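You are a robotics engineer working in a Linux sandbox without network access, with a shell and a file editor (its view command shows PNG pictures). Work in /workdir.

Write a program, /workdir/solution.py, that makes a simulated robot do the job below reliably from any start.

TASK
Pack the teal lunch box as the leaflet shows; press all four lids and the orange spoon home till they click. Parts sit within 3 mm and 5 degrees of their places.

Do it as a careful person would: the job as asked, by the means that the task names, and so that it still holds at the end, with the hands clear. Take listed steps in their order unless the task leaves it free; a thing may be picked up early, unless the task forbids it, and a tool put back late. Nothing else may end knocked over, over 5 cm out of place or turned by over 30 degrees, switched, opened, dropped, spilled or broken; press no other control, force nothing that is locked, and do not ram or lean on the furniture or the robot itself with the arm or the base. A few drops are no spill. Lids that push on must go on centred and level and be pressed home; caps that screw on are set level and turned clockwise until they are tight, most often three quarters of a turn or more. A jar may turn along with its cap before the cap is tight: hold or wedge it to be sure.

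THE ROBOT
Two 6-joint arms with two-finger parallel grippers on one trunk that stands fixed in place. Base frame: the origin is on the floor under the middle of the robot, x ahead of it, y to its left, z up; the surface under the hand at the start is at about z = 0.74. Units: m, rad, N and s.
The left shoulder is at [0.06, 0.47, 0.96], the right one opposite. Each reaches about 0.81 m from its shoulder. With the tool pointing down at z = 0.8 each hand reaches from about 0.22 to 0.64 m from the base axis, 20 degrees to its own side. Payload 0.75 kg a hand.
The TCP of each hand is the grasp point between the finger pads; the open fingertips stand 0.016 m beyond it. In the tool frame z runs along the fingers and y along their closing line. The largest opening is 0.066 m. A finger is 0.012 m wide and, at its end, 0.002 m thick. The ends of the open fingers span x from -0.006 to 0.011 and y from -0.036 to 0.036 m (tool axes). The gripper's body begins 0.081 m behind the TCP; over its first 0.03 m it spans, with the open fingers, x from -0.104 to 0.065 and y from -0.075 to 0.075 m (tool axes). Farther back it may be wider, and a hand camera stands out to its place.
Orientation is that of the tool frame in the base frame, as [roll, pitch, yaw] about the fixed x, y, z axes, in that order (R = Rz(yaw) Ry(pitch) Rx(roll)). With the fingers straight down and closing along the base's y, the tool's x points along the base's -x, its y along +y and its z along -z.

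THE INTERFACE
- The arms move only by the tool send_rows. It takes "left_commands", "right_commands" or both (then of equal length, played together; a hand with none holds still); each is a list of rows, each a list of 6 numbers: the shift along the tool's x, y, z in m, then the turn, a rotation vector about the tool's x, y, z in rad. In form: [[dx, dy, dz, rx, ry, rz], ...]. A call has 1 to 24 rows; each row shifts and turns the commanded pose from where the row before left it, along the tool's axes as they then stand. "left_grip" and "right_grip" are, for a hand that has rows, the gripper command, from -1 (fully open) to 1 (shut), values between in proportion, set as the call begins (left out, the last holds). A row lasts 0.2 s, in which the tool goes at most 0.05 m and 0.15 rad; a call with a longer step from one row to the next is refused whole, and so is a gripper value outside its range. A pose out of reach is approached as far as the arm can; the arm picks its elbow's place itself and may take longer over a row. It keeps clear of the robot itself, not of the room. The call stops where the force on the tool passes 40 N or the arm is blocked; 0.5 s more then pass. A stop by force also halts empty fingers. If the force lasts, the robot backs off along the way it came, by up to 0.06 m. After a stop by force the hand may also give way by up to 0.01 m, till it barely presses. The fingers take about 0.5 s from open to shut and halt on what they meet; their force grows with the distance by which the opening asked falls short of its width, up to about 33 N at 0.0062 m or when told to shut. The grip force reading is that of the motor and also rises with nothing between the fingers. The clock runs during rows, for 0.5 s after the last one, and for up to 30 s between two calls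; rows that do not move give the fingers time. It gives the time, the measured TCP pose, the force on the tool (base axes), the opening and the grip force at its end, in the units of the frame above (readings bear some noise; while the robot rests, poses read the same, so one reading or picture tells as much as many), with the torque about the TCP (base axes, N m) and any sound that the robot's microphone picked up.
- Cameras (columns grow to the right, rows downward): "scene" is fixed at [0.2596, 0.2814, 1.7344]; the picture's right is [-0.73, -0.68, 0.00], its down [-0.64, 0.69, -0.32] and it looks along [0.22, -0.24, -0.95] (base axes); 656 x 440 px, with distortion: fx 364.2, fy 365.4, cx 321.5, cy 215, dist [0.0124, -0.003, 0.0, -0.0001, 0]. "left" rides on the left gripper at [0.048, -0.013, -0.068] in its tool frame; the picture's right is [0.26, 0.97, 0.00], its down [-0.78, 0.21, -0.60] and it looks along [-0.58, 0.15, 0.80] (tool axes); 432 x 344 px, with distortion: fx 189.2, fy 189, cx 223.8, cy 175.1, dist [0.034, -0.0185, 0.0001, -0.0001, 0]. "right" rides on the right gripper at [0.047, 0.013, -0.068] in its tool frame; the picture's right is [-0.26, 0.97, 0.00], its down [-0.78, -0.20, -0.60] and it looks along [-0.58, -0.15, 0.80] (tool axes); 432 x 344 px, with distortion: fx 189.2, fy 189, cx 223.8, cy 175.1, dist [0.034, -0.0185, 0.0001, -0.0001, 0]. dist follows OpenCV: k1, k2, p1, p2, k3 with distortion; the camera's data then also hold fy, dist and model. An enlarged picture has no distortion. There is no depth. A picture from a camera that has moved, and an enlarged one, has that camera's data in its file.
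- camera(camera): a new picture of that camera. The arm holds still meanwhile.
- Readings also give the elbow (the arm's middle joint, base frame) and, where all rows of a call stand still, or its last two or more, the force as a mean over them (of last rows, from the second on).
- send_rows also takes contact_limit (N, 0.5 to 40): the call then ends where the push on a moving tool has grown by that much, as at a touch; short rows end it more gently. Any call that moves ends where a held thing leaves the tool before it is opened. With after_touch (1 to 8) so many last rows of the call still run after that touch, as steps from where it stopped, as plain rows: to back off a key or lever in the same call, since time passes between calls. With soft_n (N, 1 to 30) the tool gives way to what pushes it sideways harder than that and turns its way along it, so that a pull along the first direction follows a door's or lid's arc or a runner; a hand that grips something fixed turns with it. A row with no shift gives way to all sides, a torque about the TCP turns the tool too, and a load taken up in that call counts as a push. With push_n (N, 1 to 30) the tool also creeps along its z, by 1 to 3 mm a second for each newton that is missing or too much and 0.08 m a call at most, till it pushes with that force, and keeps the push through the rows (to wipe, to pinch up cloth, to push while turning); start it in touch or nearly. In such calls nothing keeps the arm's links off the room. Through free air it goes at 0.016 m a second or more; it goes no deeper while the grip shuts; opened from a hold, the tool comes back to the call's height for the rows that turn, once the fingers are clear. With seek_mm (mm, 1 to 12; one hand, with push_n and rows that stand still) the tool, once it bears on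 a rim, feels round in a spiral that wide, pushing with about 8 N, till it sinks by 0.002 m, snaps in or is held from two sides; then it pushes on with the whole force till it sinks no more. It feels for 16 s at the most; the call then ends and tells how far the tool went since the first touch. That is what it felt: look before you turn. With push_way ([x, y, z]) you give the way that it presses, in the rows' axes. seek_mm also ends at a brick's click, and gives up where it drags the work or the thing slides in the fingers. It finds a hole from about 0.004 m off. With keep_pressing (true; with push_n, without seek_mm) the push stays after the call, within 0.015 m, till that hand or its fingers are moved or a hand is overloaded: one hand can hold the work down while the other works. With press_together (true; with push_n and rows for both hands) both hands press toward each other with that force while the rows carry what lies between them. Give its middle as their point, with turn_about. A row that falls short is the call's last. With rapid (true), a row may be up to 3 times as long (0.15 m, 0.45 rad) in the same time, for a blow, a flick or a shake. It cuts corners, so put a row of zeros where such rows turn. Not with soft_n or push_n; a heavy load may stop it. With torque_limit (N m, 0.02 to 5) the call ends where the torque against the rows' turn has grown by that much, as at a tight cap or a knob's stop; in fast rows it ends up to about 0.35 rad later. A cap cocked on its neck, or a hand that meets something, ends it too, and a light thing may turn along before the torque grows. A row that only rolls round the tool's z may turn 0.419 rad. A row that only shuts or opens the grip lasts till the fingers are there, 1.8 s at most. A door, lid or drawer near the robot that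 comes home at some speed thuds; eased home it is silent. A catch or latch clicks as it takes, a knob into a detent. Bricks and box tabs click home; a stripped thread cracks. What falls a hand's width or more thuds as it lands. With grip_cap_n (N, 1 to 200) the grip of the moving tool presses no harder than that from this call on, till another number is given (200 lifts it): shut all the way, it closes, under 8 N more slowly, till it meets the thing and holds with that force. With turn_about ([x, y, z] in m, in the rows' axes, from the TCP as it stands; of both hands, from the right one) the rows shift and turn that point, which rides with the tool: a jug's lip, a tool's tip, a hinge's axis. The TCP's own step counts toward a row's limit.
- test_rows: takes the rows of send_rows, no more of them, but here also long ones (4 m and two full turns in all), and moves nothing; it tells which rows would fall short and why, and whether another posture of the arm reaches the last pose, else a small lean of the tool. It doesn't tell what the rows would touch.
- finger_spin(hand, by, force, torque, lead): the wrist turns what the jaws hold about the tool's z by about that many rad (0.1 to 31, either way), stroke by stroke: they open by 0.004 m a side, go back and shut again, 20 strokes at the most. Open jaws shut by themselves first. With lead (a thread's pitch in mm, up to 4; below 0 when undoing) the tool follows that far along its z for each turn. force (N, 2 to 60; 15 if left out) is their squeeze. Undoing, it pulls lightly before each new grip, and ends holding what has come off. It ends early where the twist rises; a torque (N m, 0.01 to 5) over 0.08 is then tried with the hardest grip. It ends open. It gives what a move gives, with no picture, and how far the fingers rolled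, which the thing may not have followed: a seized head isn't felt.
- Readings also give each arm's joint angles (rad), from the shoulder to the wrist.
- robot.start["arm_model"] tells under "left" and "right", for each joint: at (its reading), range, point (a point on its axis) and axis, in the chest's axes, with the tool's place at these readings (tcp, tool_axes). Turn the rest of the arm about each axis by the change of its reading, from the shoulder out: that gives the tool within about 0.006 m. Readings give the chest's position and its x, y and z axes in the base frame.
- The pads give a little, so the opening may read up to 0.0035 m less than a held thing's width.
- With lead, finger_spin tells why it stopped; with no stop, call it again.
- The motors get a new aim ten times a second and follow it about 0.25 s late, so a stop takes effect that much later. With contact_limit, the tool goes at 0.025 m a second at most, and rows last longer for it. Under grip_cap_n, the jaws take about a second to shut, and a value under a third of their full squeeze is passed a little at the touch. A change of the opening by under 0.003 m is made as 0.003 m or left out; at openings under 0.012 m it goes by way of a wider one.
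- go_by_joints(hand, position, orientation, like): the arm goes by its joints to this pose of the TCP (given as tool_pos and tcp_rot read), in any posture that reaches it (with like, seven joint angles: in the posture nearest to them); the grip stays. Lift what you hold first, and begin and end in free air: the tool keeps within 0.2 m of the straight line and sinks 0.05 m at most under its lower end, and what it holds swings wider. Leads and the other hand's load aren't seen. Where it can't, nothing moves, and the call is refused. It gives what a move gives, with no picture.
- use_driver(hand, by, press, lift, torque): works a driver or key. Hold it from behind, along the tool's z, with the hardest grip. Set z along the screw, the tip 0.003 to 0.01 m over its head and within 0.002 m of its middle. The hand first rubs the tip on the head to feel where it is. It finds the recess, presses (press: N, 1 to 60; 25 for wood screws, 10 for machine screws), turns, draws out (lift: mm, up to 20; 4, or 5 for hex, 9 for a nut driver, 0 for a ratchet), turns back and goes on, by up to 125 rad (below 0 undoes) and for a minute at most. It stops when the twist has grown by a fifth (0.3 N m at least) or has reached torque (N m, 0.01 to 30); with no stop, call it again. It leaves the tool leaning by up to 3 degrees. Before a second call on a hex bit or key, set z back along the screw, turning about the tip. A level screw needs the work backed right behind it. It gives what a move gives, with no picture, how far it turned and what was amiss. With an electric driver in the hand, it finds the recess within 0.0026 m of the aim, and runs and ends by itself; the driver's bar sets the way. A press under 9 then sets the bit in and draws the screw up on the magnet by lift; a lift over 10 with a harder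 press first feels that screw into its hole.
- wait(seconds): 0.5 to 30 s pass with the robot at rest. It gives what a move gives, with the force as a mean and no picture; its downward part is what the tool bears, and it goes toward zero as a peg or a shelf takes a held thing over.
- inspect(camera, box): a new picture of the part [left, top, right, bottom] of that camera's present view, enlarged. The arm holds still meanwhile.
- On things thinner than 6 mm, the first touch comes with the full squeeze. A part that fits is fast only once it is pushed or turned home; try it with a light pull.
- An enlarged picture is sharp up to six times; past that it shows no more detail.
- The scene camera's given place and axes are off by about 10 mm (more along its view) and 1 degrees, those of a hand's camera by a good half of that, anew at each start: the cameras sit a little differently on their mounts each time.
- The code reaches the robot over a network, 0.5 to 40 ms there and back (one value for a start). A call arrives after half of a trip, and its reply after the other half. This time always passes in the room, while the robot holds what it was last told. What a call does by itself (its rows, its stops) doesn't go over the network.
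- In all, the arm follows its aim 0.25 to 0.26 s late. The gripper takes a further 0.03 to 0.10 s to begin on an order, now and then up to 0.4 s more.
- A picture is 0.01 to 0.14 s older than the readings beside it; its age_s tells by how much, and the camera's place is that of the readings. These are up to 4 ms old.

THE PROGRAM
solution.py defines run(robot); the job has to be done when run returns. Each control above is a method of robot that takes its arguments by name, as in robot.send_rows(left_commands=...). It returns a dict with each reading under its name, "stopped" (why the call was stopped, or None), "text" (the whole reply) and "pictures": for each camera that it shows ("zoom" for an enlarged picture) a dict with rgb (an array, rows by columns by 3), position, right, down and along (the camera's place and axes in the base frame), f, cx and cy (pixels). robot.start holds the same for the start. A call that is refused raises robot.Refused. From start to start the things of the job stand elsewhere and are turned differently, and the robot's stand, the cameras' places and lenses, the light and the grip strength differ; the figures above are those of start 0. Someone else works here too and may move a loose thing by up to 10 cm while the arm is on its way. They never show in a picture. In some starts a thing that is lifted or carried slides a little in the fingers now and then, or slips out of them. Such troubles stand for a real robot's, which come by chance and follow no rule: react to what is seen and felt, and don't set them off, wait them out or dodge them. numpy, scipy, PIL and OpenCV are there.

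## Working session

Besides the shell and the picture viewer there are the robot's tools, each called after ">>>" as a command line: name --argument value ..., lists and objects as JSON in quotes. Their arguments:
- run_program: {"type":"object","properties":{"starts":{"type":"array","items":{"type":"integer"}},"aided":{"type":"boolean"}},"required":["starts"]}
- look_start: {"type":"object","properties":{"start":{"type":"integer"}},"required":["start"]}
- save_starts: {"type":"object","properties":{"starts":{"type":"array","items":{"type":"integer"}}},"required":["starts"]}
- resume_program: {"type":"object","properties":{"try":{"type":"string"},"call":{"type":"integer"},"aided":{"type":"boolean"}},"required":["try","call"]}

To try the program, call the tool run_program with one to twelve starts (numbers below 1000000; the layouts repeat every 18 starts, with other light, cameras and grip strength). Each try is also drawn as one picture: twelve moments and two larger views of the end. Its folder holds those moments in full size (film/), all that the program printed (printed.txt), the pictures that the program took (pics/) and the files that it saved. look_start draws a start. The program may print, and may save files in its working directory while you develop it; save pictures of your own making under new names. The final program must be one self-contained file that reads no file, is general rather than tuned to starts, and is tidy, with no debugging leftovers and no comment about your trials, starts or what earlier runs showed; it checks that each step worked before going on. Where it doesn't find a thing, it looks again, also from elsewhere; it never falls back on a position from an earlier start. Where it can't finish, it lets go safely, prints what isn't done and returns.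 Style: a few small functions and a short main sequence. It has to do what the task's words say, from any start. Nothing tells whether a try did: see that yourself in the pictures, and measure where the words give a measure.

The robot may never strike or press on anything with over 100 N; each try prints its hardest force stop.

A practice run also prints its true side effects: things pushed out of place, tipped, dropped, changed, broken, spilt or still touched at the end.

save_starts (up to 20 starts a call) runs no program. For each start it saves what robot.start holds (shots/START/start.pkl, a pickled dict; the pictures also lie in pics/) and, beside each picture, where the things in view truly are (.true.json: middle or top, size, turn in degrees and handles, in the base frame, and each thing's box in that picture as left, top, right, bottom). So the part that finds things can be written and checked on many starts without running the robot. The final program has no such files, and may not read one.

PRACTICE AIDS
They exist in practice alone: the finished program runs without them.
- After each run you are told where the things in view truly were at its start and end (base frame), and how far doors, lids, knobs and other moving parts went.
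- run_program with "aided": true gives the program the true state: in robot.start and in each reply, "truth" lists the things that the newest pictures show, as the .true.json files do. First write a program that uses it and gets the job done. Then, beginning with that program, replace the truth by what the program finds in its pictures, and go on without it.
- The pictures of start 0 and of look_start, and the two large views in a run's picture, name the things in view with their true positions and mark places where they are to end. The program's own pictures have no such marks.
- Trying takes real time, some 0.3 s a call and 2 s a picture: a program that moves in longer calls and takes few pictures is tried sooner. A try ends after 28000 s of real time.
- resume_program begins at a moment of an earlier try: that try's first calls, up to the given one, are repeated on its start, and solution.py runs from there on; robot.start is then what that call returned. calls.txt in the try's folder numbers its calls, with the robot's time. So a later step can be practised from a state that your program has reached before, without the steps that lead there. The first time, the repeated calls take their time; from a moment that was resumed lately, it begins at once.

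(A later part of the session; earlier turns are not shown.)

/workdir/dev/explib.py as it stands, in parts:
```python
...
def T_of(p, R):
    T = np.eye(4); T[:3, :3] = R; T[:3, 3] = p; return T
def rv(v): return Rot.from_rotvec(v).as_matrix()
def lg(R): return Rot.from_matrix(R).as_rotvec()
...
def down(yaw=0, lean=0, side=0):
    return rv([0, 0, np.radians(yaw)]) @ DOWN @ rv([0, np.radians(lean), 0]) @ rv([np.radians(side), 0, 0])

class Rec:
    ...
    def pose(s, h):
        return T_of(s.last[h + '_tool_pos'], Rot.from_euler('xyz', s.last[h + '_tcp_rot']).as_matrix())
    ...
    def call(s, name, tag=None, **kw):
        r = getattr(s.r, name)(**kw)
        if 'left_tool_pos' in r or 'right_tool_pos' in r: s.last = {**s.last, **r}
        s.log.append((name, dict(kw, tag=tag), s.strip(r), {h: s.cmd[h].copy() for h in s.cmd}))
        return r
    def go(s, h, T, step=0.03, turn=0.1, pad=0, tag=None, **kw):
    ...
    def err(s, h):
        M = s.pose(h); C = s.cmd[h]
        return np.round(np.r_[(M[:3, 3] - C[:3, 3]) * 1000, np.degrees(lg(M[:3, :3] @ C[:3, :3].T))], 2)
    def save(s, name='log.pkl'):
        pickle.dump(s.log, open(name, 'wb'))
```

```bash
cd /workdir; cat >> dev/explib.py <<'E'

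J6 = [0, 1, 3, 4, 5, 6]
class Kin:
    def __init__(s, start, h):
        m = start['arm_model'][h]
        s.at = np.array(m['at'])[J6]; s.rng = np.array(m['range'])[J6]
        s.pt = np.array(m['point'])[J6] + start['chest position']
        s.ax = np.array(m['axis'])[J6]; s.ax /= np.linalg.norm(s.ax, axis=1)[:, None]
        s.T0 = T_of(np.array(m['tcp']) + start['chest position'], Rot.from_matrix(np.array(m['tool_axes']).T).as_matrix())
    def fk(s, q, jac=False):
        T = np.eye(4); ax = []; pt = []
        for i in range(6):
            ax.append(T[:3, :3] @ s.ax[i]); pt.append(T[:3, :3] @ s.pt[i] + T[:3, 3])
            R = rv(s.ax[i] * (q[i] - s.at[i])); T = T @ T_of(s.pt[i] - R @ s.pt[i], R)
        T = T @ s.T0
        if jac:
            return T, np.array([np.r_[np.cross(a, T[:3, 3] - p), a] for a, p in zip(ax, pt)]).T
        return T
    def ik(s, T, q):
        q = np.array(q, float)
        for i in range(60):
            A, J = s.fk(q, True); e = np.r_[T[:3, 3] - A[:3, 3], lg(T[:3, :3] @ A[:3, :3].T)]
            if np.abs(e).max() < 1e-7: break
            d = np.linalg.solve(J.T @ J + 1e-7 * np.eye(6), J.T @ e); q += d * min(1, 0.3 / np.abs(d).max())
        return q
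E
cat > dev/a1.py <<'E'
import sys; sys.path.insert(0,'/workdir/dev')
from explib import *
L=pickle.load(open('runs/004_start0/log.pkl','rb')); st=L[0][2]
h='right'; K=Kin(st,h)
print(np.linalg.norm(K.pt[2]-K.pt[1]), np.linalg.norm(K.pt[4]-K.pt[2]), np.linalg.norm(K.T0[:3,3]-K.pt[4]))
for n,kw,r,cmd in L[1:]:
    if n!='send_rows': continue
    q=np.array(r[h+'_joint angles'])[J6]; M=T_of(r[h+'_tool_pos'],Rot.from_euler('xyz',r[h+'_tcp_rot']).as_matrix())
    qc=K.ik(cmd[h],q); qm=K.ik(M,q)
    print(np.round((qc-q)*1000,0), np.round((qm-q)*1000,0))
E
python3 dev/a1.py
```

```text
0.305797220392861 0.3000506123973088 0.19974979349175798
[-2.  0.  1.  1. -9. -1.] [-0. -1.  2. -0. -0. -1.]
[ -2.  -2.   4.   1. -11.  -1.] [-0. -0. -1. -0.  1.  1.]
[ -2.  -2.   4.   1. -11.  -1.] [-0.  0. -1. -0.  1.  1.]
[ -5.  -2.   9.   1. -12.  -4.] [ 1. -1.  2. -2. -0.  1.]
[ -7.  -1.   4.   1. -11.  -6.] [-0. -1.  1. -0. -0.  1.]
[-10.  -3.   7.   1. -14.  -8.] [-0. -1.  1. -0. -2.  0.]
[-10.   0.   0.   1. -10.  -7.] [-1. -2.  2. -0. -2. -1.]
[-9.  0. -1.  1. -8. -7.] [-1. -2.  2. -0. -1. -2.]
[-9.  3. -1.  1. -9. -6.] [-1. -0.  2. -0. -1. -1.]
[ -8.   1.   2.   1. -10.  -4.] [-1. -1.  1. -0. -0. -0.]
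[-8.  4. -2.  1. -8. -5.] [-0.  0.  1. -0.  1. -1.]
[ -5.  -1.   8.   1. -12.  -2.] [-0.  0.  1. -0.  0. -1.]
[ -2.  -6.  17.   1. -14.   1.] [-0. -1.  2. -0. -1. -1.]
[  1. -12.  20.   1. -13.   4.] [-0.  1. -2. -0.  3. -1.]
[  4. -17.  21.   1. -14.   5.] [ 1. -1.  3. -2. -2.  1.]
[  7. -22.  23.   1. -14.   6.] [-0.  0.  1. -0.  0. -1.]
[  7. -27.  18.   1. -15.   4.] [-0. -1. -1.  0. -1. -2.]
[  5. -27.  18.   1. -12.   3.] [-0. -2.  1.  0.  0. -1.]
[  5. -28.  18.   1. -11.   4.] [-0. -1.  0. -1. -0.  0.]
[  8. -22.   8.   1.  -7.   5.] [ 1. -2.  2. -1. -1. -0.]
[  7. -16.  -1.   1.  -5.   5.] [ 0. -1. -2. -1.  2.  0.]
[  6. -11.  -4.   1.  -8.   3.] [-0. -1.  0.  0. -1. -2.]
[ 7. -5. -5.  1. -7.  6.] [-1. -2.  0. -1.  1. -0.]
[ 7. -0.  1.  3. -9.  6.] [-1. -1.  2.  2. -1.  0.]
[ 7. -2.  1.  3. -9.  4.] [ 0. -1.  1.  2. -1. -1.]
[  6.  -2.   3.   3. -10.   5.] [-1. -0. -0.  1. -1. -0.]
[  7.  -3.   6.   3. -11.   6.] [ 0. -1.  2.  1. -1.  1.]
[  5.  -9.  16.   3. -15.   2.] [ 1. -1.  1.  1. -0. -1.]
[  2. -15.  20.   3. -14.  -1.] [ 1.  0. -3.  1.  1. -2.]
[ -0. -20.  23.   3. -16.  -3.] [ 1. -2.  0.  1. -2. -2.]
[ -3. -26.  23.   3. -14.  -6.] [ 1. -1.  1.  2.  1. -2.]
[ -6. -28.  19.   3. -11.  -6.] [ 1.  1. -1.  1.  3. -1.]
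[ -7. -26.  18.   3. -12.  -4.] [ 1.  0. -0. -0.  0.  1.]
[ -6. -27.  17.   3. -11.  -4.] [ 0.  0. -1. -0.  0. -1.]
[ -7. -29.  22.   3. -11.  -5.] [ 1. -0.  2.  1.  0. -1.]
[ -7. -29.  16.   3.  -9.  -5.] [ 0.  0. -1.  1.  1. -1.]
[ -7. -27.  11.   3. -11.  -5.] [ 0. -1.  1.  1. -1. -1.]
[ -7. -26.   7.   3.  -8.  -5.] [ 1.  0.  0. -0.  1.  2.]
[ -7. -28.   3.   3.  -9.  -5.] [ 1. -0. -1.  0.  1. -1.]
[ -7. -26.   1.   3.  -8.  -5.] [-0. -1.  1.  1.  1. -2.]
[ -7. -28.   4.   3. -10.  -5.] [ 0. -0.  1.  0.  1. -0.]
[ -7. -27.   4.   3. -11.  -5.] [-0. -1.  2.  1.  1. -2.]
[ -7. -26.  -1.   3.  -9.  -5.] [-0. -1.  2.  1. -2. -2.]
[ -7. -24.   4.   3. -15.  -5.] [-1.  0. -2.  0.  0. -2.]
[ -7. -23.  10.   3. -14.  -5.] [-0. -1.  2.  0. -1. -2.]
[ -6. -21.  15.   3. -13.  -5.] [-0. -0. -0.  1.  3. -3.]
[ -6. -20.  17.   3. -13.  -3.] [ 0. -0. -2.  1.  2. -0.]
[ -6. -18.  17.   3. -13.  -3.] [ 0.  0. -2.  1.  3.  2.]
[ -6. -15.  13.   3. -12.  -3.] [-0. -0.  1.  1. -1.  2.]
[ -6. -13.  18.   3. -14.  -3.] [-0.  0.  0.  0. -1.  2.]
[ -6. -12.  16.   3. -13.  -3.] [-1. -0. -0.  1. -1.  1.]
```

```bash
cd /workdir; cat > dev/ortho.py <<'E'
import pickle, numpy as np, cv2
def proj(p, X):
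    d = X - p['position']; x = d @ p['right']; y = d @ p['down']; z = d @ p['along']
    a, b = x / z, y / z
    if 'dist' in p:
        k = p['dist']; r2 = a*a + b*b; s = 1 + k[0]*r2 + k[1]*r2*r2
        a, b = a*s + 2*k[2]*a*b + k[3]*(r2+2*a*a), b*s + k[2]*(r2+2*b*b) + 2*k[3]*a*b
    return np.stack([p['f']*a + p['cx'], p.get('fy', p['f'])*b + p['cy']], -1)
if __name__ == '__main__':
    ims = []
    for i in (0, 3, 4, 7, 10, 13, 15, 16):
        p = pickle.load(open(f'shots/{i}/start.pkl', 'rb'))['pictures']['scene']
        xs = np.arange(0.85, 0.15, -0.0016); ys = np.arange(0.65, -0.65, -0.0016)
        X = np.stack([*np.meshgrid(xs, ys, indexing='ij'), np.full((len(xs), len(ys)), 0.745)], -1)
        u = proj(p, X).astype(np.float32); im = cv2.remap(p['rgb'], u[..., 0], u[..., 1], cv2.INTER_LINEAR)
        for s in (1, -1):
            for r, c in ((0.6, (255, 255, 0)), (0.66, (255, 0, 255))):
                cv2.circle(im, (int((0.65 - s*0.47)/0.0016), int((0.85-0.06)/0.0016)), int(r/0.0016), c, 1)
        for x in (0.2, 0.3, 0.4, 0.5, 0.6, 0.7): cv2.putText(im, str(x), (0, int((0.85-x)/0.0016)), 0, 0.4, (255, 255, 255)); cv2.line(im,(0,int((0.85-x)/0.0016)),(40,int((0.85-x)/0.0016)),(255,255,255))
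        cv2.putText(im, str(i), (60, 20), 0, 0.7, (255, 255, 255))
        ims.append(im)
    cv2.imwrite('pics/a.png', np.vstack([np.hstack(ims[i:i+2]) for i in range(0, 8, 2)])[..., ::-1])
E
python3 dev/ortho.py
```

```text
(no output)
```

View /workdir/pics/a.png

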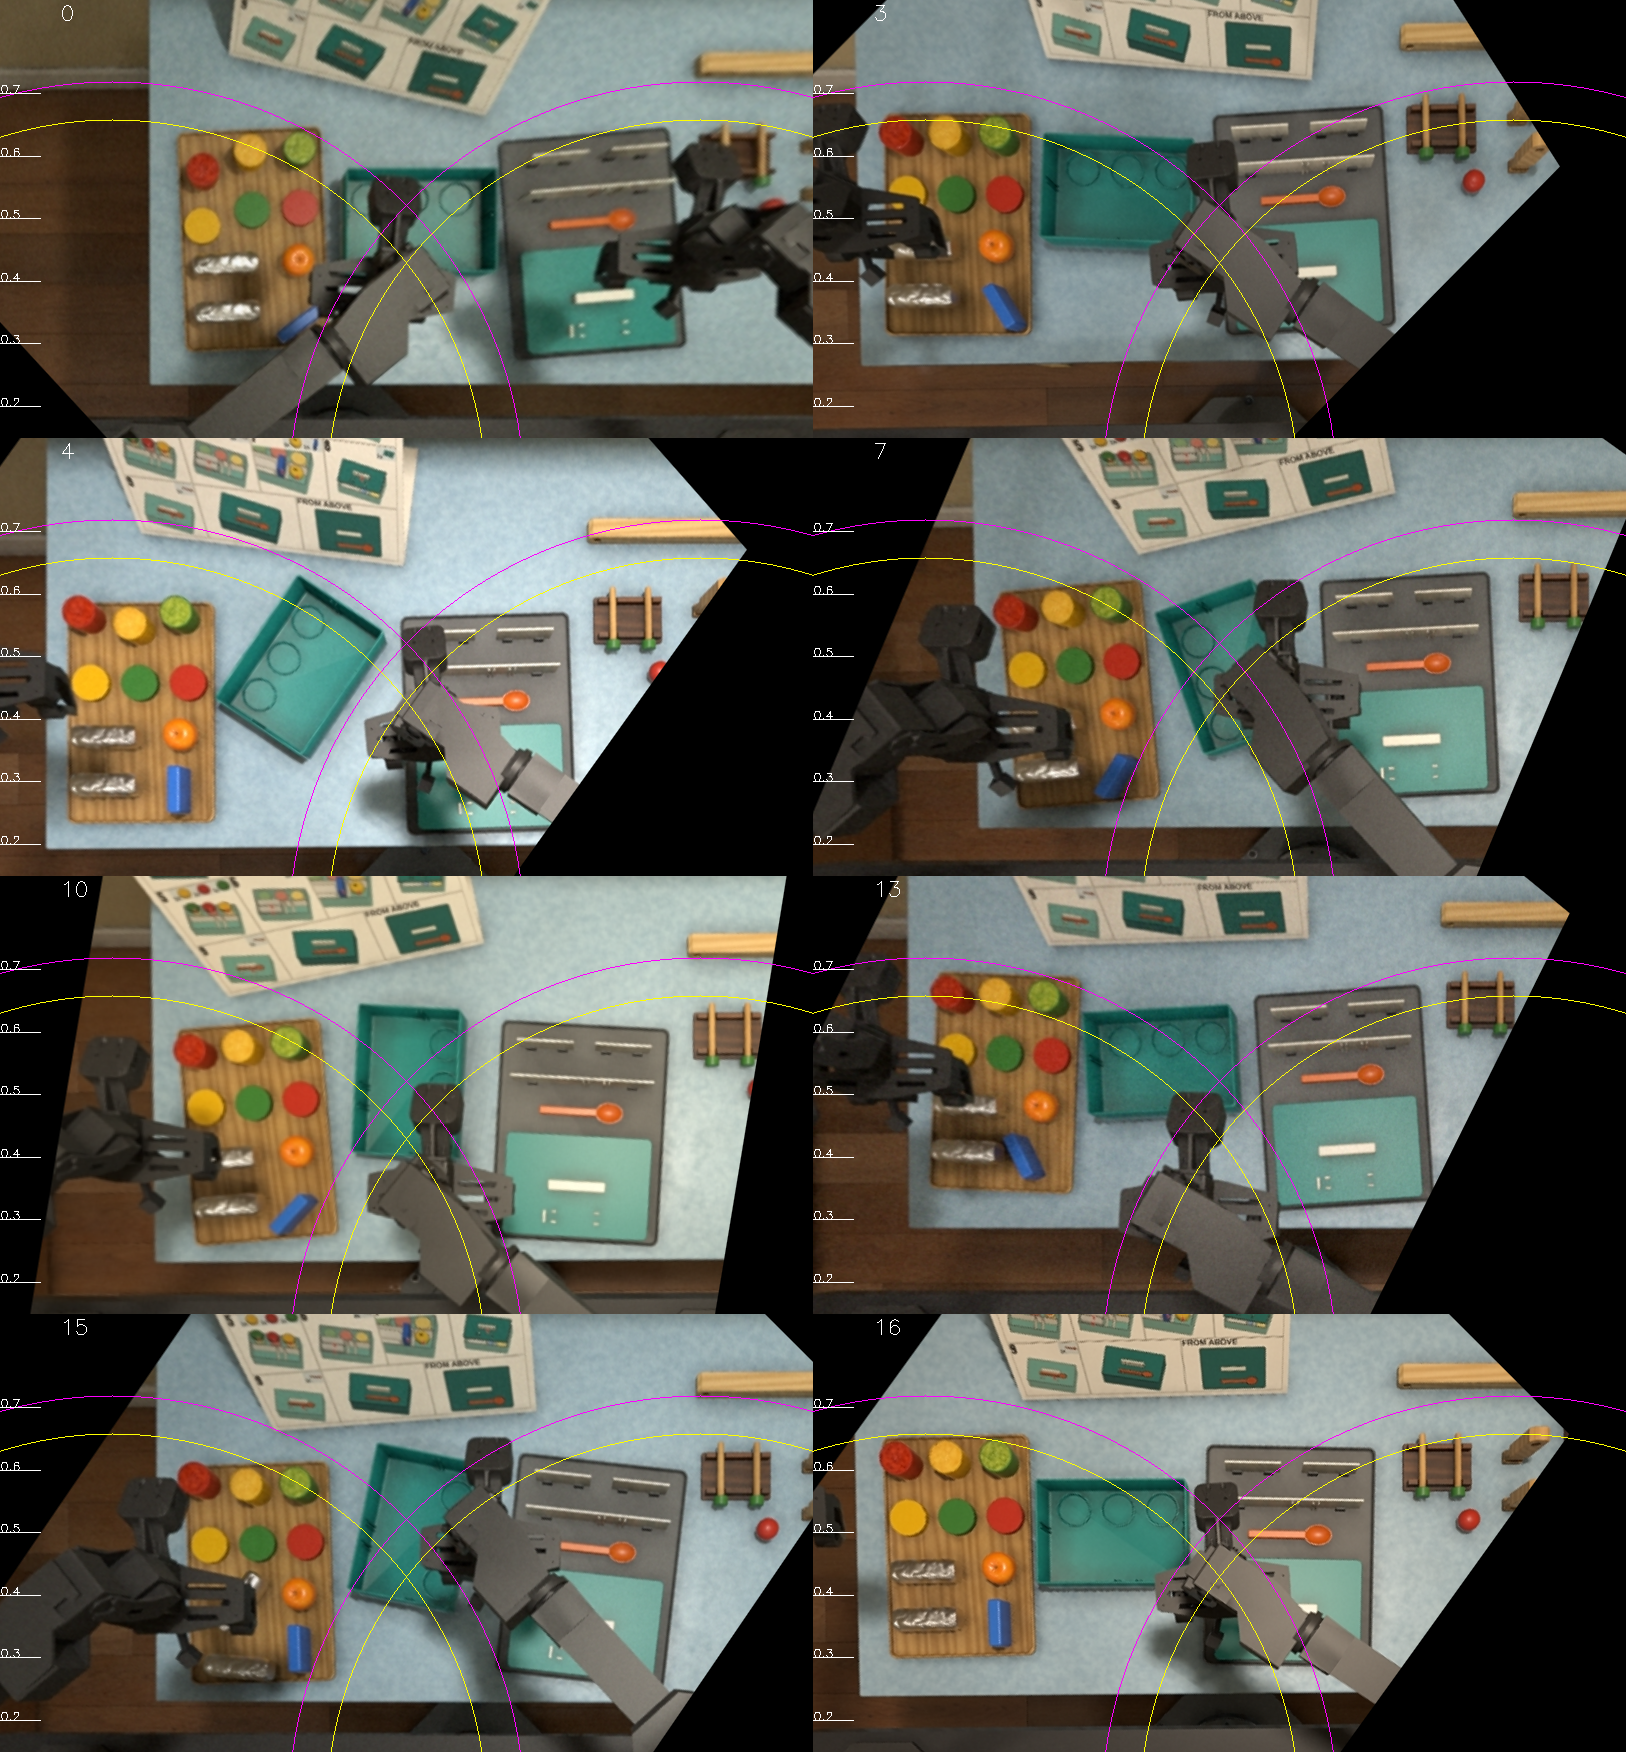

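```bash
cd /workdir; cat >> dev/explib.py <<'E'

LOG = open('log.txt', 'w') if __name__ != 'explib' else None
def say(*a): print(*a, file=LOG, flush=True)
def cam_T(p): return T_of(p['position'], Rot.from_matrix(np.array([p['right'], p['down'], p['along']]).T).as_matrix())
class Rec2(Rec):
    def __init__(s, robot):
        super().__init__(robot)
        s.K = {h: Kin(robot.start, h) for h in s.cmd}
        s.mount = {h: np.linalg.inv(s.pose(h)) @ cam_T(robot.start['pictures'][h]) for h in s.cmd}
        s.yaw = {h: 0. for h in s.cmd}; s.lean = {h: 0. for h in s.cmd}
    def path(s, h, Ts, **kw):
        A = s.cmd[h]; rows = []
        for B in Ts:
            rows.append([float(x) for x in (*(A[:3, :3].T @ (B[:3, 3] - A[:3, 3])), *lg(A[:3, :3].T @ B[:3, :3]))]); A = B
        s.cmd[h] = A.copy()
        for i in range(0, len(rows), 24):
            r = s.call('send_rows', **{h + '_commands': rows[i:i + 24]}, **kw)
            if r['stopped']: say('STOP', r['stopped']); break
        return r
    def to(s, h, p, yaw, lean=0, pad=1, step=0.035, **kw):
        p = np.array(p, float); p0 = s.cmd[h][:3, 3]
        n = int(max(1, np.ceil(np.linalg.norm(p - p0) / step), np.ceil((abs(yaw - s.yaw[h]) + abs(lean - s.lean[h])) / 7)))
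        Ts = [T_of(p0 + (p - p0) * t, down(s.yaw[h] + (yaw - s.yaw[h]) * t, s.lean[h] + (lean - s.lean[h]) * t)) for t in np.arange(1, n + 1) / n]
        s.yaw[h] = yaw; s.lean[h] = lean
        W = Ts[-1] @ [0, 0, -0.2, 1]; reach = np.linalg.norm(W[:3] - s.K[h].pt[1])
        r = s.path(h, Ts + Ts[-1:] * pad, **kw); say(h, p, yaw, lean, 'reach %.3f' % reach, s.err(h)); return r
    def look(s, h, target, dist, yaw, lean=0, tiles=0):
        R = down(yaw, lean); M = s.mount[h]
        p = np.array(target) - R @ (M[:3, 2] * dist + M[:3, 3])
        assert p[2] > 0.825, p
        s.to(h, p, yaw, lean, pad=2); s.shot(h, tiles)
    def shot(s, h, tiles=0):
        s.call('camera', camera=h)
        for i in range(tiles):
            for j in range(tiles):
                s.call('inspect', camera=h, box=[432 * j // tiles, 344 * i // tiles, 432 * (j + 1) // tiles, 344 * (i + 1) // tiles])
    def true(s, name, k=0):
        return [t for t in s.last['truth'] if t['name'] == name][k]
E
cat > dev/e2.py <<'E'
def run(robot):
    R = Rec2(robot)
    B = np.array([0.475, 0.045, 0.76])
    R.to('right', [0.30, -0.35, 0.98], 0)
    h = 'left'
    R.look(h, B, 0.24, 0, 0)
    R.look(h, B, 0.22, -45, 10, 3)
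    R.look(h, B, 0.22, -90, 10, 3)
    R.look(h, B, 0.20, -180, 10, 3)
    R.look(h, B, 0.22, -200, 36, 3)
    R.look(h, B + [0, -0.03, 0], 0.20, -135, 25)
    R.look(h, B, 0.22, 0, 20)
    R.look(h, B, 0.22, 90, 20, 3)
    R.look(h, B, 0.26, 90, 36)
    R.to(h, [0.35, 0.33, 0.98], 0)
    h = 'right'
    R.look(h, [0.34, -0.243, 0.755], 0.2, 0, 20, 3)
    R.look(h, [0.34, -0.243, 0.755], 0.2, 90, 20, 3)
    R.look(h, [0.50, -0.233, 0.76], 0.2, 0, 0, 3)
    R.look(h, [0.50, -0.233, 0.76], 0.2, 90, 20)
    R.look(h, [0.50, -0.233, 0.76], 0.2, 180, 30, 3)
    R.look(h, [0.50, -0.233, 0.76], 0.2, -90, 20)
    R.to(h, [0.36, -0.13, 0.95], 0)
    R.to('left', [0.36, 0.10, 0.93], -90, -35); R.shot('left', 2)
    R.to(h, [0.36, -0.13, 0.95], -90); R.shot('left', 2)
    R.go(h, R.cmd[h], pad=3, right_grip=1); R.shot('left', 2); R.shot('right')
    R.to(h, [0.36, -0.13, 0.95], 0); R.shot('left', 2)
    R.save()
E
cat dev/explib.py dev/e2.py > solution.py
```

```text
(no output)
```

>>> run_program --starts '[12]' --aided true

```text
start 12: the program ran to its end; ended at 67 s after 140 calls; force stops 0; side effects: none; picture: runs/005_start12/film.png
truly, at the start (base frame, m): teal lunch box middle [0.475, 0.045, 0.769], turned -90.0 degrees; long divider middle [0.502, -0.233, 0.767], turned -87.0 degrees; short divider middle [0.555, -0.17, 0.767], turned -87.0 degrees; short divider middle [0.562, -0.289, 0.767], turned -87.0 degrees; green guacamole pot middle [0.576, 0.226, 0.764], turned 0.0 degrees; red salsa pot middle [0.577, 0.378, 0.764], turned 0.0 degrees; yellow queso pot middle [0.576, 0.302, 0.764], turned 0.0 degrees; foil burrito middle [0.424, 0.341, 0.762], turned -83.0 degrees; foil burrito middle [0.312, 0.321, 0.762], turned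 120.0 degrees; blue ice pack middle [0.321, 0.236, 0.766], turned 0.0 degrees; mandarin middle [0.408, 0.235, 0.762], turned 0.0 degrees; green pot lid middle [0.492, 0.303, 0.749], turned 0.0 degrees; red pot lid middle [0.492, 0.227, 0.749], turned 0.0 degrees; yellow pot lid middle [0.493, 0.379, 0.749], turned 0.0 degrees; lunch box lid middle [0.339, -0.243, 0.757], turned -87.0 degrees; orange spoon middle [0.458, -0.236, 0.749], turned -87.0 degrees
truly, at the end (base frame, m): teal lunch box middle [0.475, 0.045, 0.769], turned -90.0 degrees; long divider middle [0.502, -0.233, 0.767], turned -87.0 degrees; short divider middle [0.555, -0.17, 0.767], turned -87.0 degrees; short divider middle [0.562, -0.289, 0.767], turned -87.0 degrees; green guacamole pot middle [0.576, 0.226, 0.764], turned 0.0 degrees; red salsa pot middle [0.577, 0.378, 0.764], turned 0.0 degrees; yellow queso pot middle [0.576, 0.302, 0.764], turned 0.0 degrees; foil burrito middle [0.424, 0.341, 0.762], turned -83.0 degrees; foil burrito middle [0.312, 0.321, 0.762], turned 120.0 degrees; blue ice pack middle [0.321, 0.236, 0.766], turned 0.0 degrees; mandarin middle [0.408, 0.235, 0.762], turned 0.0 degrees; green pot lid middle [0.492, 0.303, 0.749], turned 0.0 degrees; red pot lid middle [0.492, 0.227, 0.749], turned 0.0 degrees; yellow pot lid middle [0.493, 0.379, 0.749], turned 0.0 degrees; lunch box lid middle [0.339, -0.243, 0.757], turned -87.0 degrees; orange spoon middle [0.458, -0.236, 0.749], turned -87.0 degrees
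```

```bash
cd /workdir; d=$(ls -d runs/* | tail -1); echo $d; cat $d/log.txt; ls $d/pics | wc -l
```

```text
runs/005_start12
right [ 0.3  -0.35  0.98] 0 0 reach 0.347 [-1.3   0.7  -0.7   0.32  0.06 -0.09]
left [0.3846 0.0209 0.8836] 0 0 reach 0.568 [ 0.66  1.35 -0.39  0.44  0.06 -0.21]
left [0.4185 0.0718 0.8796] -45 10 reach 0.582 [-1.17 -2.03  0.61 -0.08  0.2   0.02]
left [0.454  0.1039 0.8796] -90 10 reach 0.574 [ -2.6   -3.04 -10.89   0.43   0.88   0.06]
left [0.5254 0.063  0.8618] -180 10 reach 0.601 [-1.16 -3.15 -0.99  0.32  0.32  0.23]
left [0.4827 0.0645 0.8933] -200 36 reach 0.490 [ 1.8   0.85 -9.13  0.83  0.69  0.28]
left [0.4781 0.0435 0.8714] -135 25 reach 0.611 [-0.98  0.34  1.75  0.63 -0.17 -4.16]
left [0.4377 0.024  0.888 ] 0 20 reach 0.642 [  38.88   20.7   -17.41    6.57    3.11 -138.19]
left [0.496  0.0077 0.888 ] 90 20 reach 0.599 [-19.3   36.28 -16.31  -3.23  -6.18 132.79]
left [0.5021 0.0446 0.9329] 90 36 reach 0.555 [-32.5   -1.53 -57.56   4.33   9.46 133.03]
left [0.35 0.33 0.98] 0 0 reach 0.390 [ 109.1  -308.4  -107.6    31.68   10.42 -140.74]
right [ 0.3074 -0.2262  0.8655] 0 20 reach 0.410 [-1.48 -1.85  0.59  0.35 -0.   -0.04]
right [ 0.3232 -0.2756  0.8655] 90 20 reach 0.384 [ 1.65  0.92 -2.31  0.   -0.09 -0.78]
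right [ 0.4316 -0.2162  0.8527] 0 0 reach 0.460 [-3.36 -0.35  1.11  0.2   0.4   0.32]
right [ 0.4832 -0.2656  0.8705] 90 20 reach 0.513 [ 0.75 -0.48 -0.11  0.52  0.19 -0.65]
right [ 0.5129 -0.2498  0.8745] 180 30 reach 0.425 [-1.63  4.25 -6.09  0.18  0.66  0.1 ]
right [ 0.5168 -0.2004  0.8705] -90 20 reach 0.509 [-11.45  -3.82  -8.31  -0.14   1.44  20.7 ]
right [ 0.36 -0.13  0.95] 0 0 reach 0.492 [-20.7  -63.9   -2.    -0.44   0.63  19.8 ]
left [0.36 0.1  0.93] -90 -35 reach 0.416 [ -22.1   111.1  -103.1    32.16    8.44 -140.1 ]
right [ 0.36 -0.13  0.95] -90 0 reach 0.492 [-22.2  -64.7   -0.8   -0.43   0.78  20.58]
right [ 0.36 -0.13  0.95] 0 0 reach 0.492 [-22.5  -65.    -0.6   -0.49   0.62  19.8 ]
240
```

```bash
cd /workdir; cat > dev/a2.py <<'E'
import sys; sys.path.insert(0,'/workdir/dev')
from explib import *
L=pickle.load(open('runs/005_start12/log.pkl','rb')); st=L[0][2]
std=set(st.keys())|{'truth','pictures'}
for i,(n,kw,r,cmd) in enumerate(L):
    if n=='send_rows':
        h='left' if 'left_commands' in kw else 'right'
        ex={k:v for k,v in r.items() if k not in std and 'allow' not in k and 'mean' not in k}
        print(i,h,len(kw[h+'_commands']),r[h+'_joint angles'],ex)
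    elif n=='camera': print('  pic',i,kw['camera'])
E
python3 dev/a2.py | cut -c1-400
```

```text
1 right 9 [0.464, -0.262, 0.0, 2.124, 0.005, 1.278, 0.464] {}
2 left 10 [0.944, 0.806, 0.0, 0.904, -0.002, 1.438, 0.941] {}
  pic 3 left
4 left 10 [0.838, 0.902, 0.0, 0.742, 0.012, 1.674, 0.051] {}
  pic 5 left
15 left 9 [0.799, 0.876, 0.0, 0.833, -0.117, 1.576, -0.766] {}
  pic 16 left
26 left 15 [0.763, 1.124, 0.0, 0.375, -0.122, 1.525, -2.377] {}
  pic 27 left
37 left 9 [0.86, 0.581, 0.0, 1.44, -0.511, 0.641, -2.288] {}
  pic 38 left
48 left 13 [0.941, 1.183, 0.0, 0.271, -0.45, 1.717, -1.552] {'left hand out of reach, approached as far as the arm can': 'row 11 (row 11: joint 2 at its end (1 is at the shoulder); short by 0.002 m and 0.07 rad)'}
  pic 49 left
50 left 22 [0.941, 1.213, 0.0, 0.218, -0.452, 1.745, -1.548] {'left hand out of reach, approached as far as the arm can': 'row 1 (row 1: joint 2 at its end (1 is at the shoulder); short by 0.002 m and 0.105 rad)'}
  pic 51 left
52 left 15 [0.941, 1.216, 0.0, 0.208, -0.45, 1.749, -1.525] {'left hand out of reach, approached as far as the arm can': 'row 1 (row 1: joint 2 at its end (1 is at the shoulder); short by 0.003 m and 0.105 rad)'}
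  pic 53 left
63 left 5 [0.962, 1.197, 0.0, 0.246, -0.489, 1.754, -1.503] {'left hand out of reach, approached as far as the arm can': 'row 1 (row 1: joint 2 at its end (1 is at the shoulder); short by 0.01 m and 0.052 rad)'}
  pic 64 left
65 left 19 [0.986, 1.203, 0.0, 0.232, -0.449, 1.716, -1.587] {'left hand out of reach, approached as far as the arm can': 'row 2 (row 2: joint 2 at its end (1 is at the shoulder); short by 0.01 m and 0.052 rad)'}
66 right 7 [0.653, 0.319, 0.0, 1.864, 0.227, 1.244, 0.548] {}
  pic 67 right
77 right 15 [0.782, 0.265, 0.0, 1.962, -0.264, 1.18, -0.642] {}
  pic 78 right
88 right 18 [0.6, 0.463, 0.0, 1.625, 0.009, 1.058, 0.59] {}
  pic 89 right
99 right 18 [0.567, 0.628, 0.0, 1.314, -0.286, 1.4, -0.916] {}
  pic 100 right
101 right 17 [0.564, 0.4, 0.0, 1.775, -0.494, 0.578, -2.215] {}
  pic 102 right
112 right 24 [0.527, 1.223, 0.0, 0.206, -0.066, 2.147, -0.18] {'right hand out of reach, approached as far as the arm can': 'row 22 (row 22: joint 2, 5 at its end (1 is at the shoulder); short by 0.003 m and 0.122 rad)'}
113 right 18 [0.405, 0.681, 0.0, 1.251, 0.374, 1.241, 1.491] {}
  pic 114 right
115 right 17 [0.78, 0.178, 0.0, 1.723, 0.002, 1.257, 0.431] {}
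116 left 19 [0.935, 0.7, 0.0, 1.485, -0.356, 1.587, -2.882] {}
  pic 117 left
122 right 14 [0.78, 0.171, 0.0, 1.728, 0.002, 1.257, 1.991] {}
  pic 123 left
128 right 4 [0.78, 0.171, 0.0, 1.728, 0.003, 1.257, 1.995] {}
  pic 129 left
  pic 134 right
135 right 14 [0.782, 0.171, 0.0, 1.728, 0.0, 1.258, 0.436] {}
  pic 136 left
```

```bash
cd /workdir; cat > dev/sheet.py <<'E'
import pickle, numpy as np, cv2
def load(run):
    import glob
    return pickle.load(open(glob.glob(f'/workdir/runs/{run:03d}_*/log.pkl')[0], 'rb'))
def pic(L, i): return list(L[i][2]['pictures'].values())[0]
def mosaic(L, i, n):
    ps = [pic(L, i + 1 + k) for k in range(n * n)]
    f = np.mean([p['f'] for p in ps]); p0 = pic(L, i); s = f / p0['f']
    W, H = int(432 * s), int(344 * s); cx, cy = (p0['cx'] + .5) * s - .5, (p0['cy'] + .5) * s - .5
    acc = np.zeros((H, W, 3), np.float32); wt = np.zeros((H, W), np.float32)
    for p in ps:
        k = f / p['f']; M = np.array([[k, 0, cx - k * p['cx']], [0, k, cy - k * p['cy']]])
        acc += cv2.warpAffine(p['rgb'].astype(np.float32), M, (W, H)); wt += cv2.warpAffine(np.ones(p['rgb'].shape[:2], np.float32), M, (W, H))
    q = {k: v for k, v in ps[0].items()}; q.update(f=f, cx=cx, cy=cy, rgb=(acc / np.maximum(wt, 1e-3)[..., None]).astype(np.uint8))
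    return q
def sheet(ims, cols, name='/workdir/pics/a.png'):
    h = max(i.shape[0] for i in ims); w = max(i.shape[1] for i in ims); rows = -(-len(ims) // cols)
    S = np.zeros((h * rows, w * cols, 3), np.uint8)
    for k, im in enumerate(ims): S[h*(k//cols):h*(k//cols)+im.shape[0], w*(k%cols):w*(k%cols)+im.shape[1]] = im
    cv2.imwrite(name, S[..., ::-1])
E
python3 -c "
import sys; sys.path.insert(0,'dev')
from sheet import *
L=load(5)
sheet([pic(L,i)['rgb'] for i in (3,5,16,27,38,49,67,78,89,100,102,114,117,123,129,134)],4)
sheet([mosaic(L,38,3)['rgb']],1,'pics/b.png')
print([(pic(L,i)['f'],pic(L,i)['cx'],pic(L,i)['cy']) for i in range(38,48)])
"
```

```text
[(189.2, 223.8, 175.1), (543.2, 657.6, 515.7), (571.4, 239.1, 523.9), (554.4, -185.4, 519.8), (568.1, 667.5, 182.2), (565.6, 238.8, 182.1), (567.3, -188.1, 182.1), (545.6, 657.7, -153.5), (571.4, 239.1, -160.8), (553.8, -183.9, -155.8)]
```

View /workdir/pics/a.png

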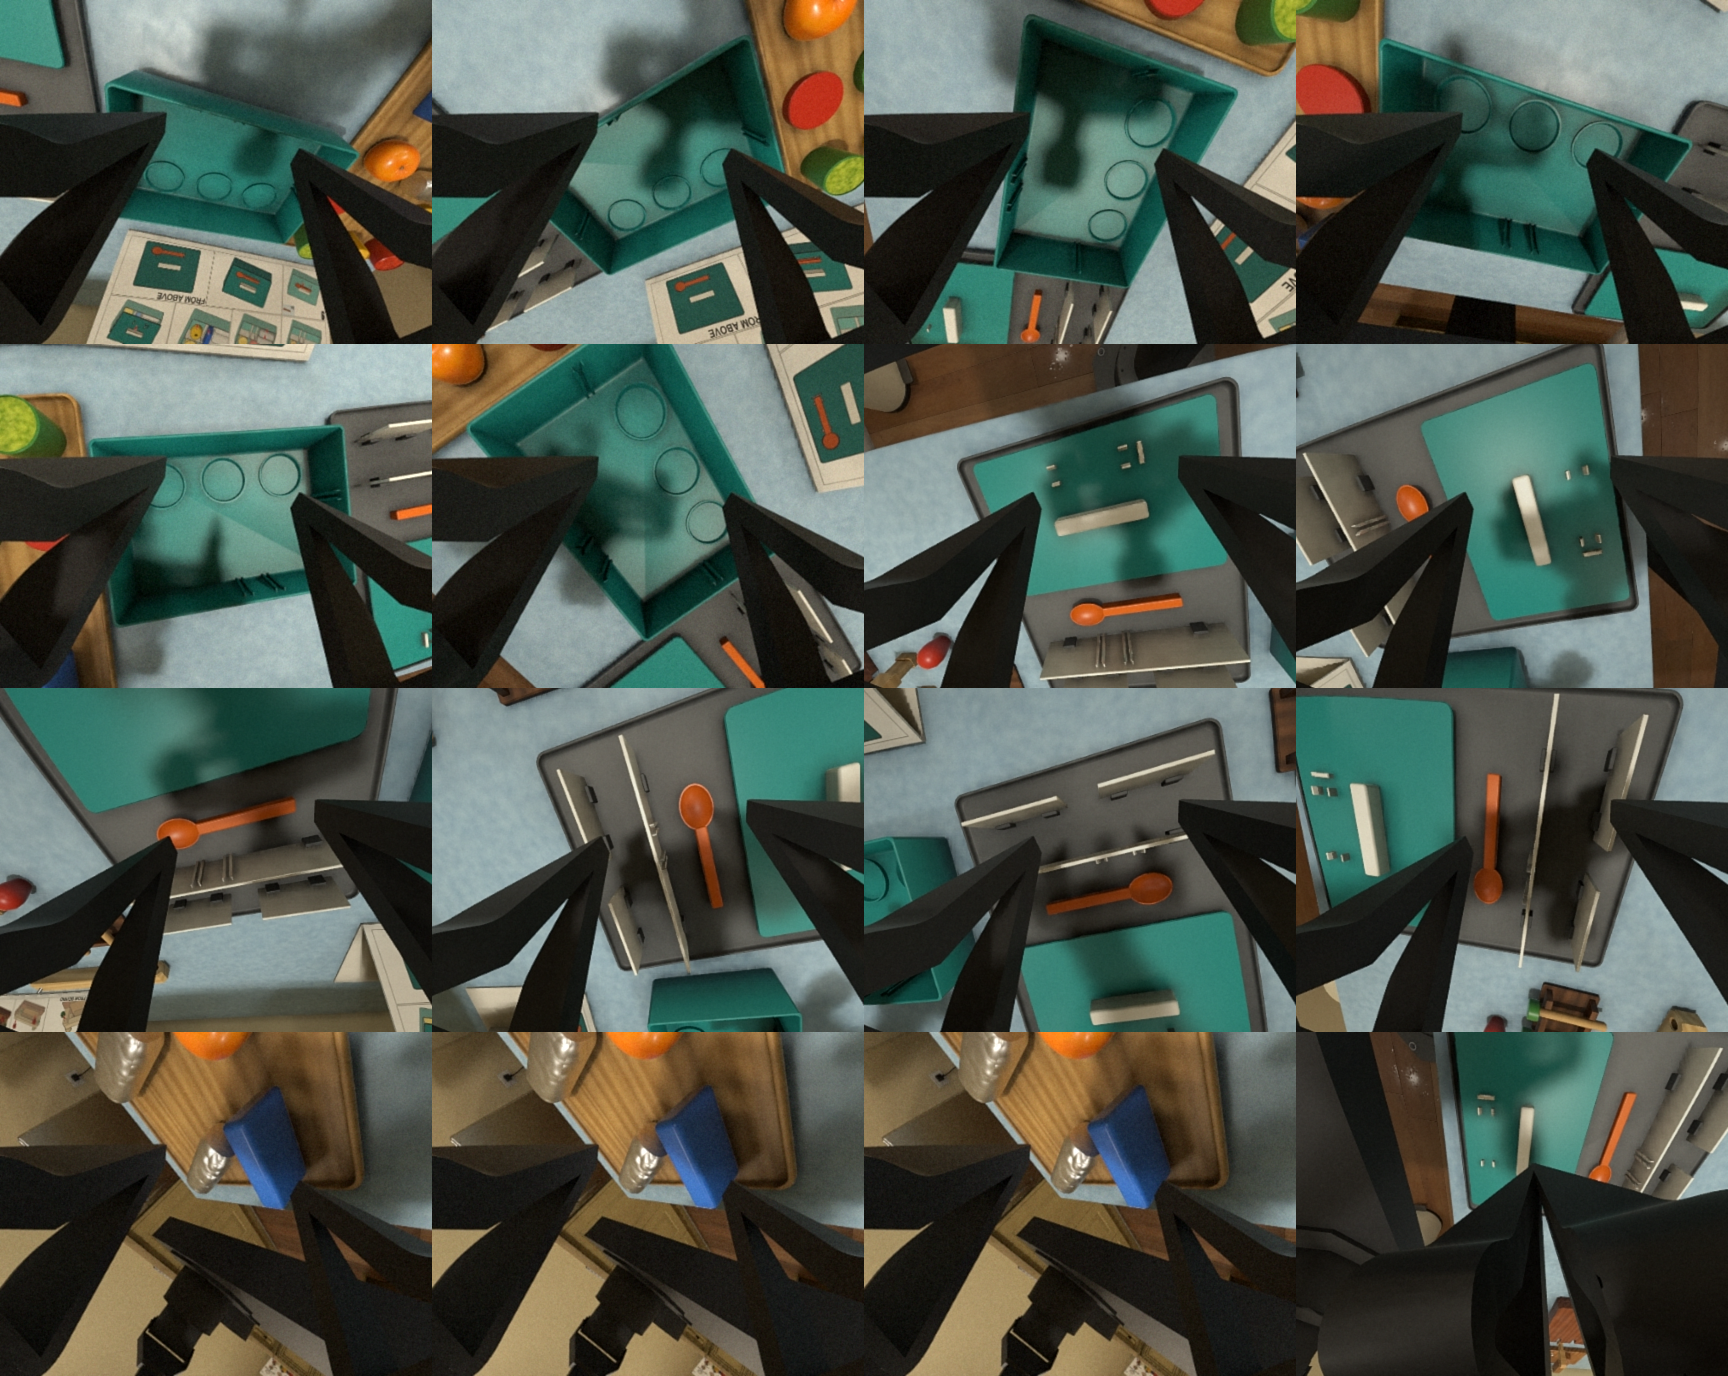

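View /workdir/pics/b.png

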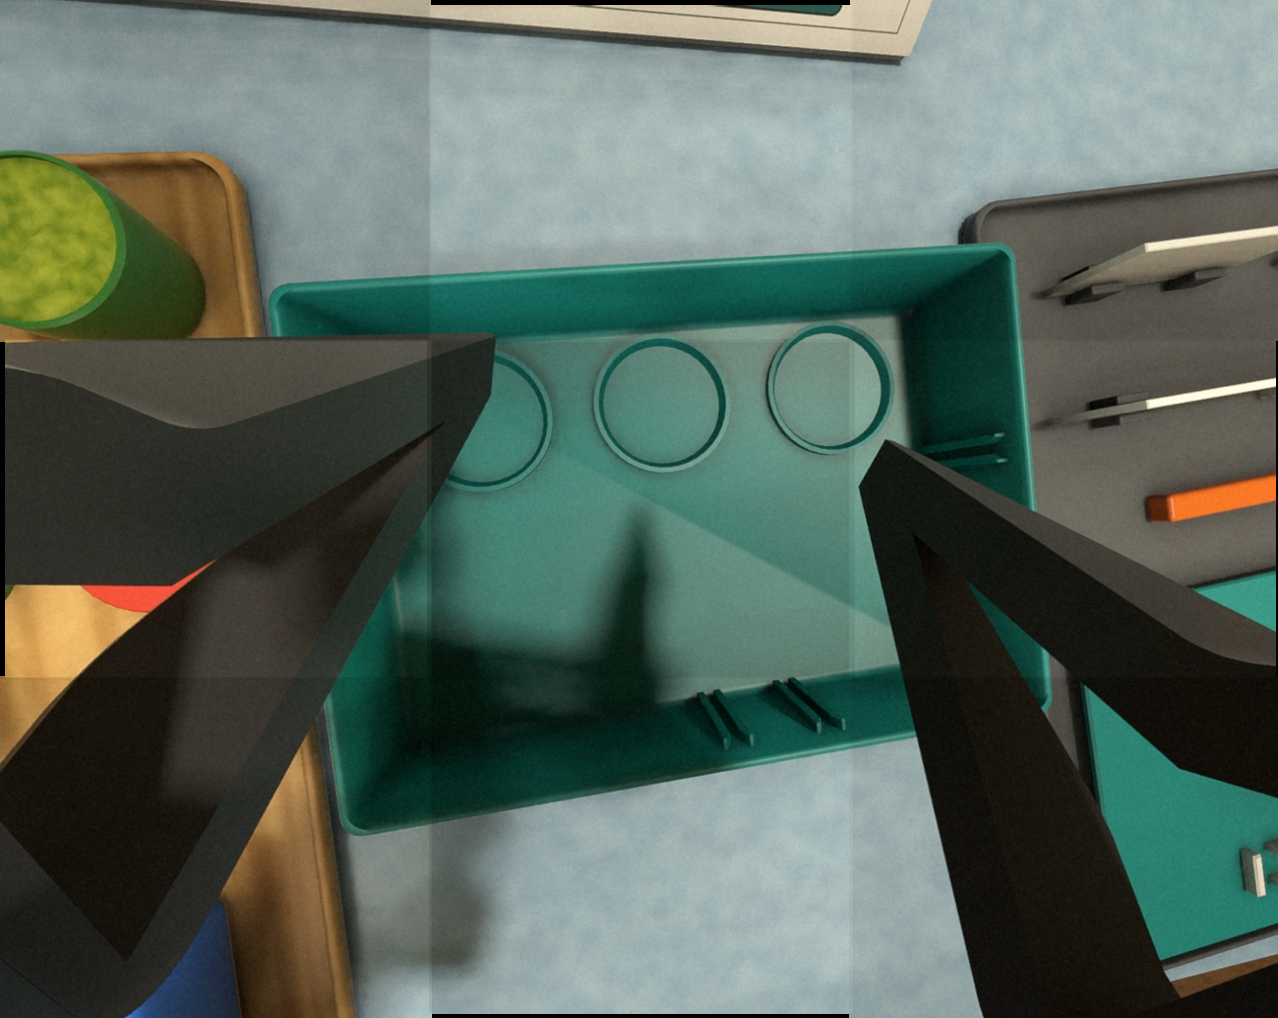

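```bash
cd /workdir; python3 -c "
import sys; sys.path.insert(0,'dev')
from sheet import *
L=load(5)
up=lambda im,k: cv2.resize(im,None,fx=k,fy=k,interpolation=cv2.INTER_CUBIC)
a=mosaic(L,27,3)['rgb']; b=mosaic(L,16,3)['rgb']; c=mosaic(L,67,3)['rgb']; d=mosaic(L,78,3)['rgb']; e=mosaic(L,102,3)['rgb']
g=lambda im:(255*(im/255.)**0.6).astype(np.uint8)
sheet([g(up(a[600:800,560:790],2.6)),g(up(a[250:470,580:820],2.5)),g(up(b[160:360,720:950],2.6)),up(c[260:460,720:950],2.6),up(c[820:1020,600:830],2.6),up(d[530:730,800:1030],2.6),up(e[420:620,620:850],2.6),up(e[520:720,720:950],2.6),up(d[350:550,600:830],2.6)],3)
"
```

```text
(no output)
```

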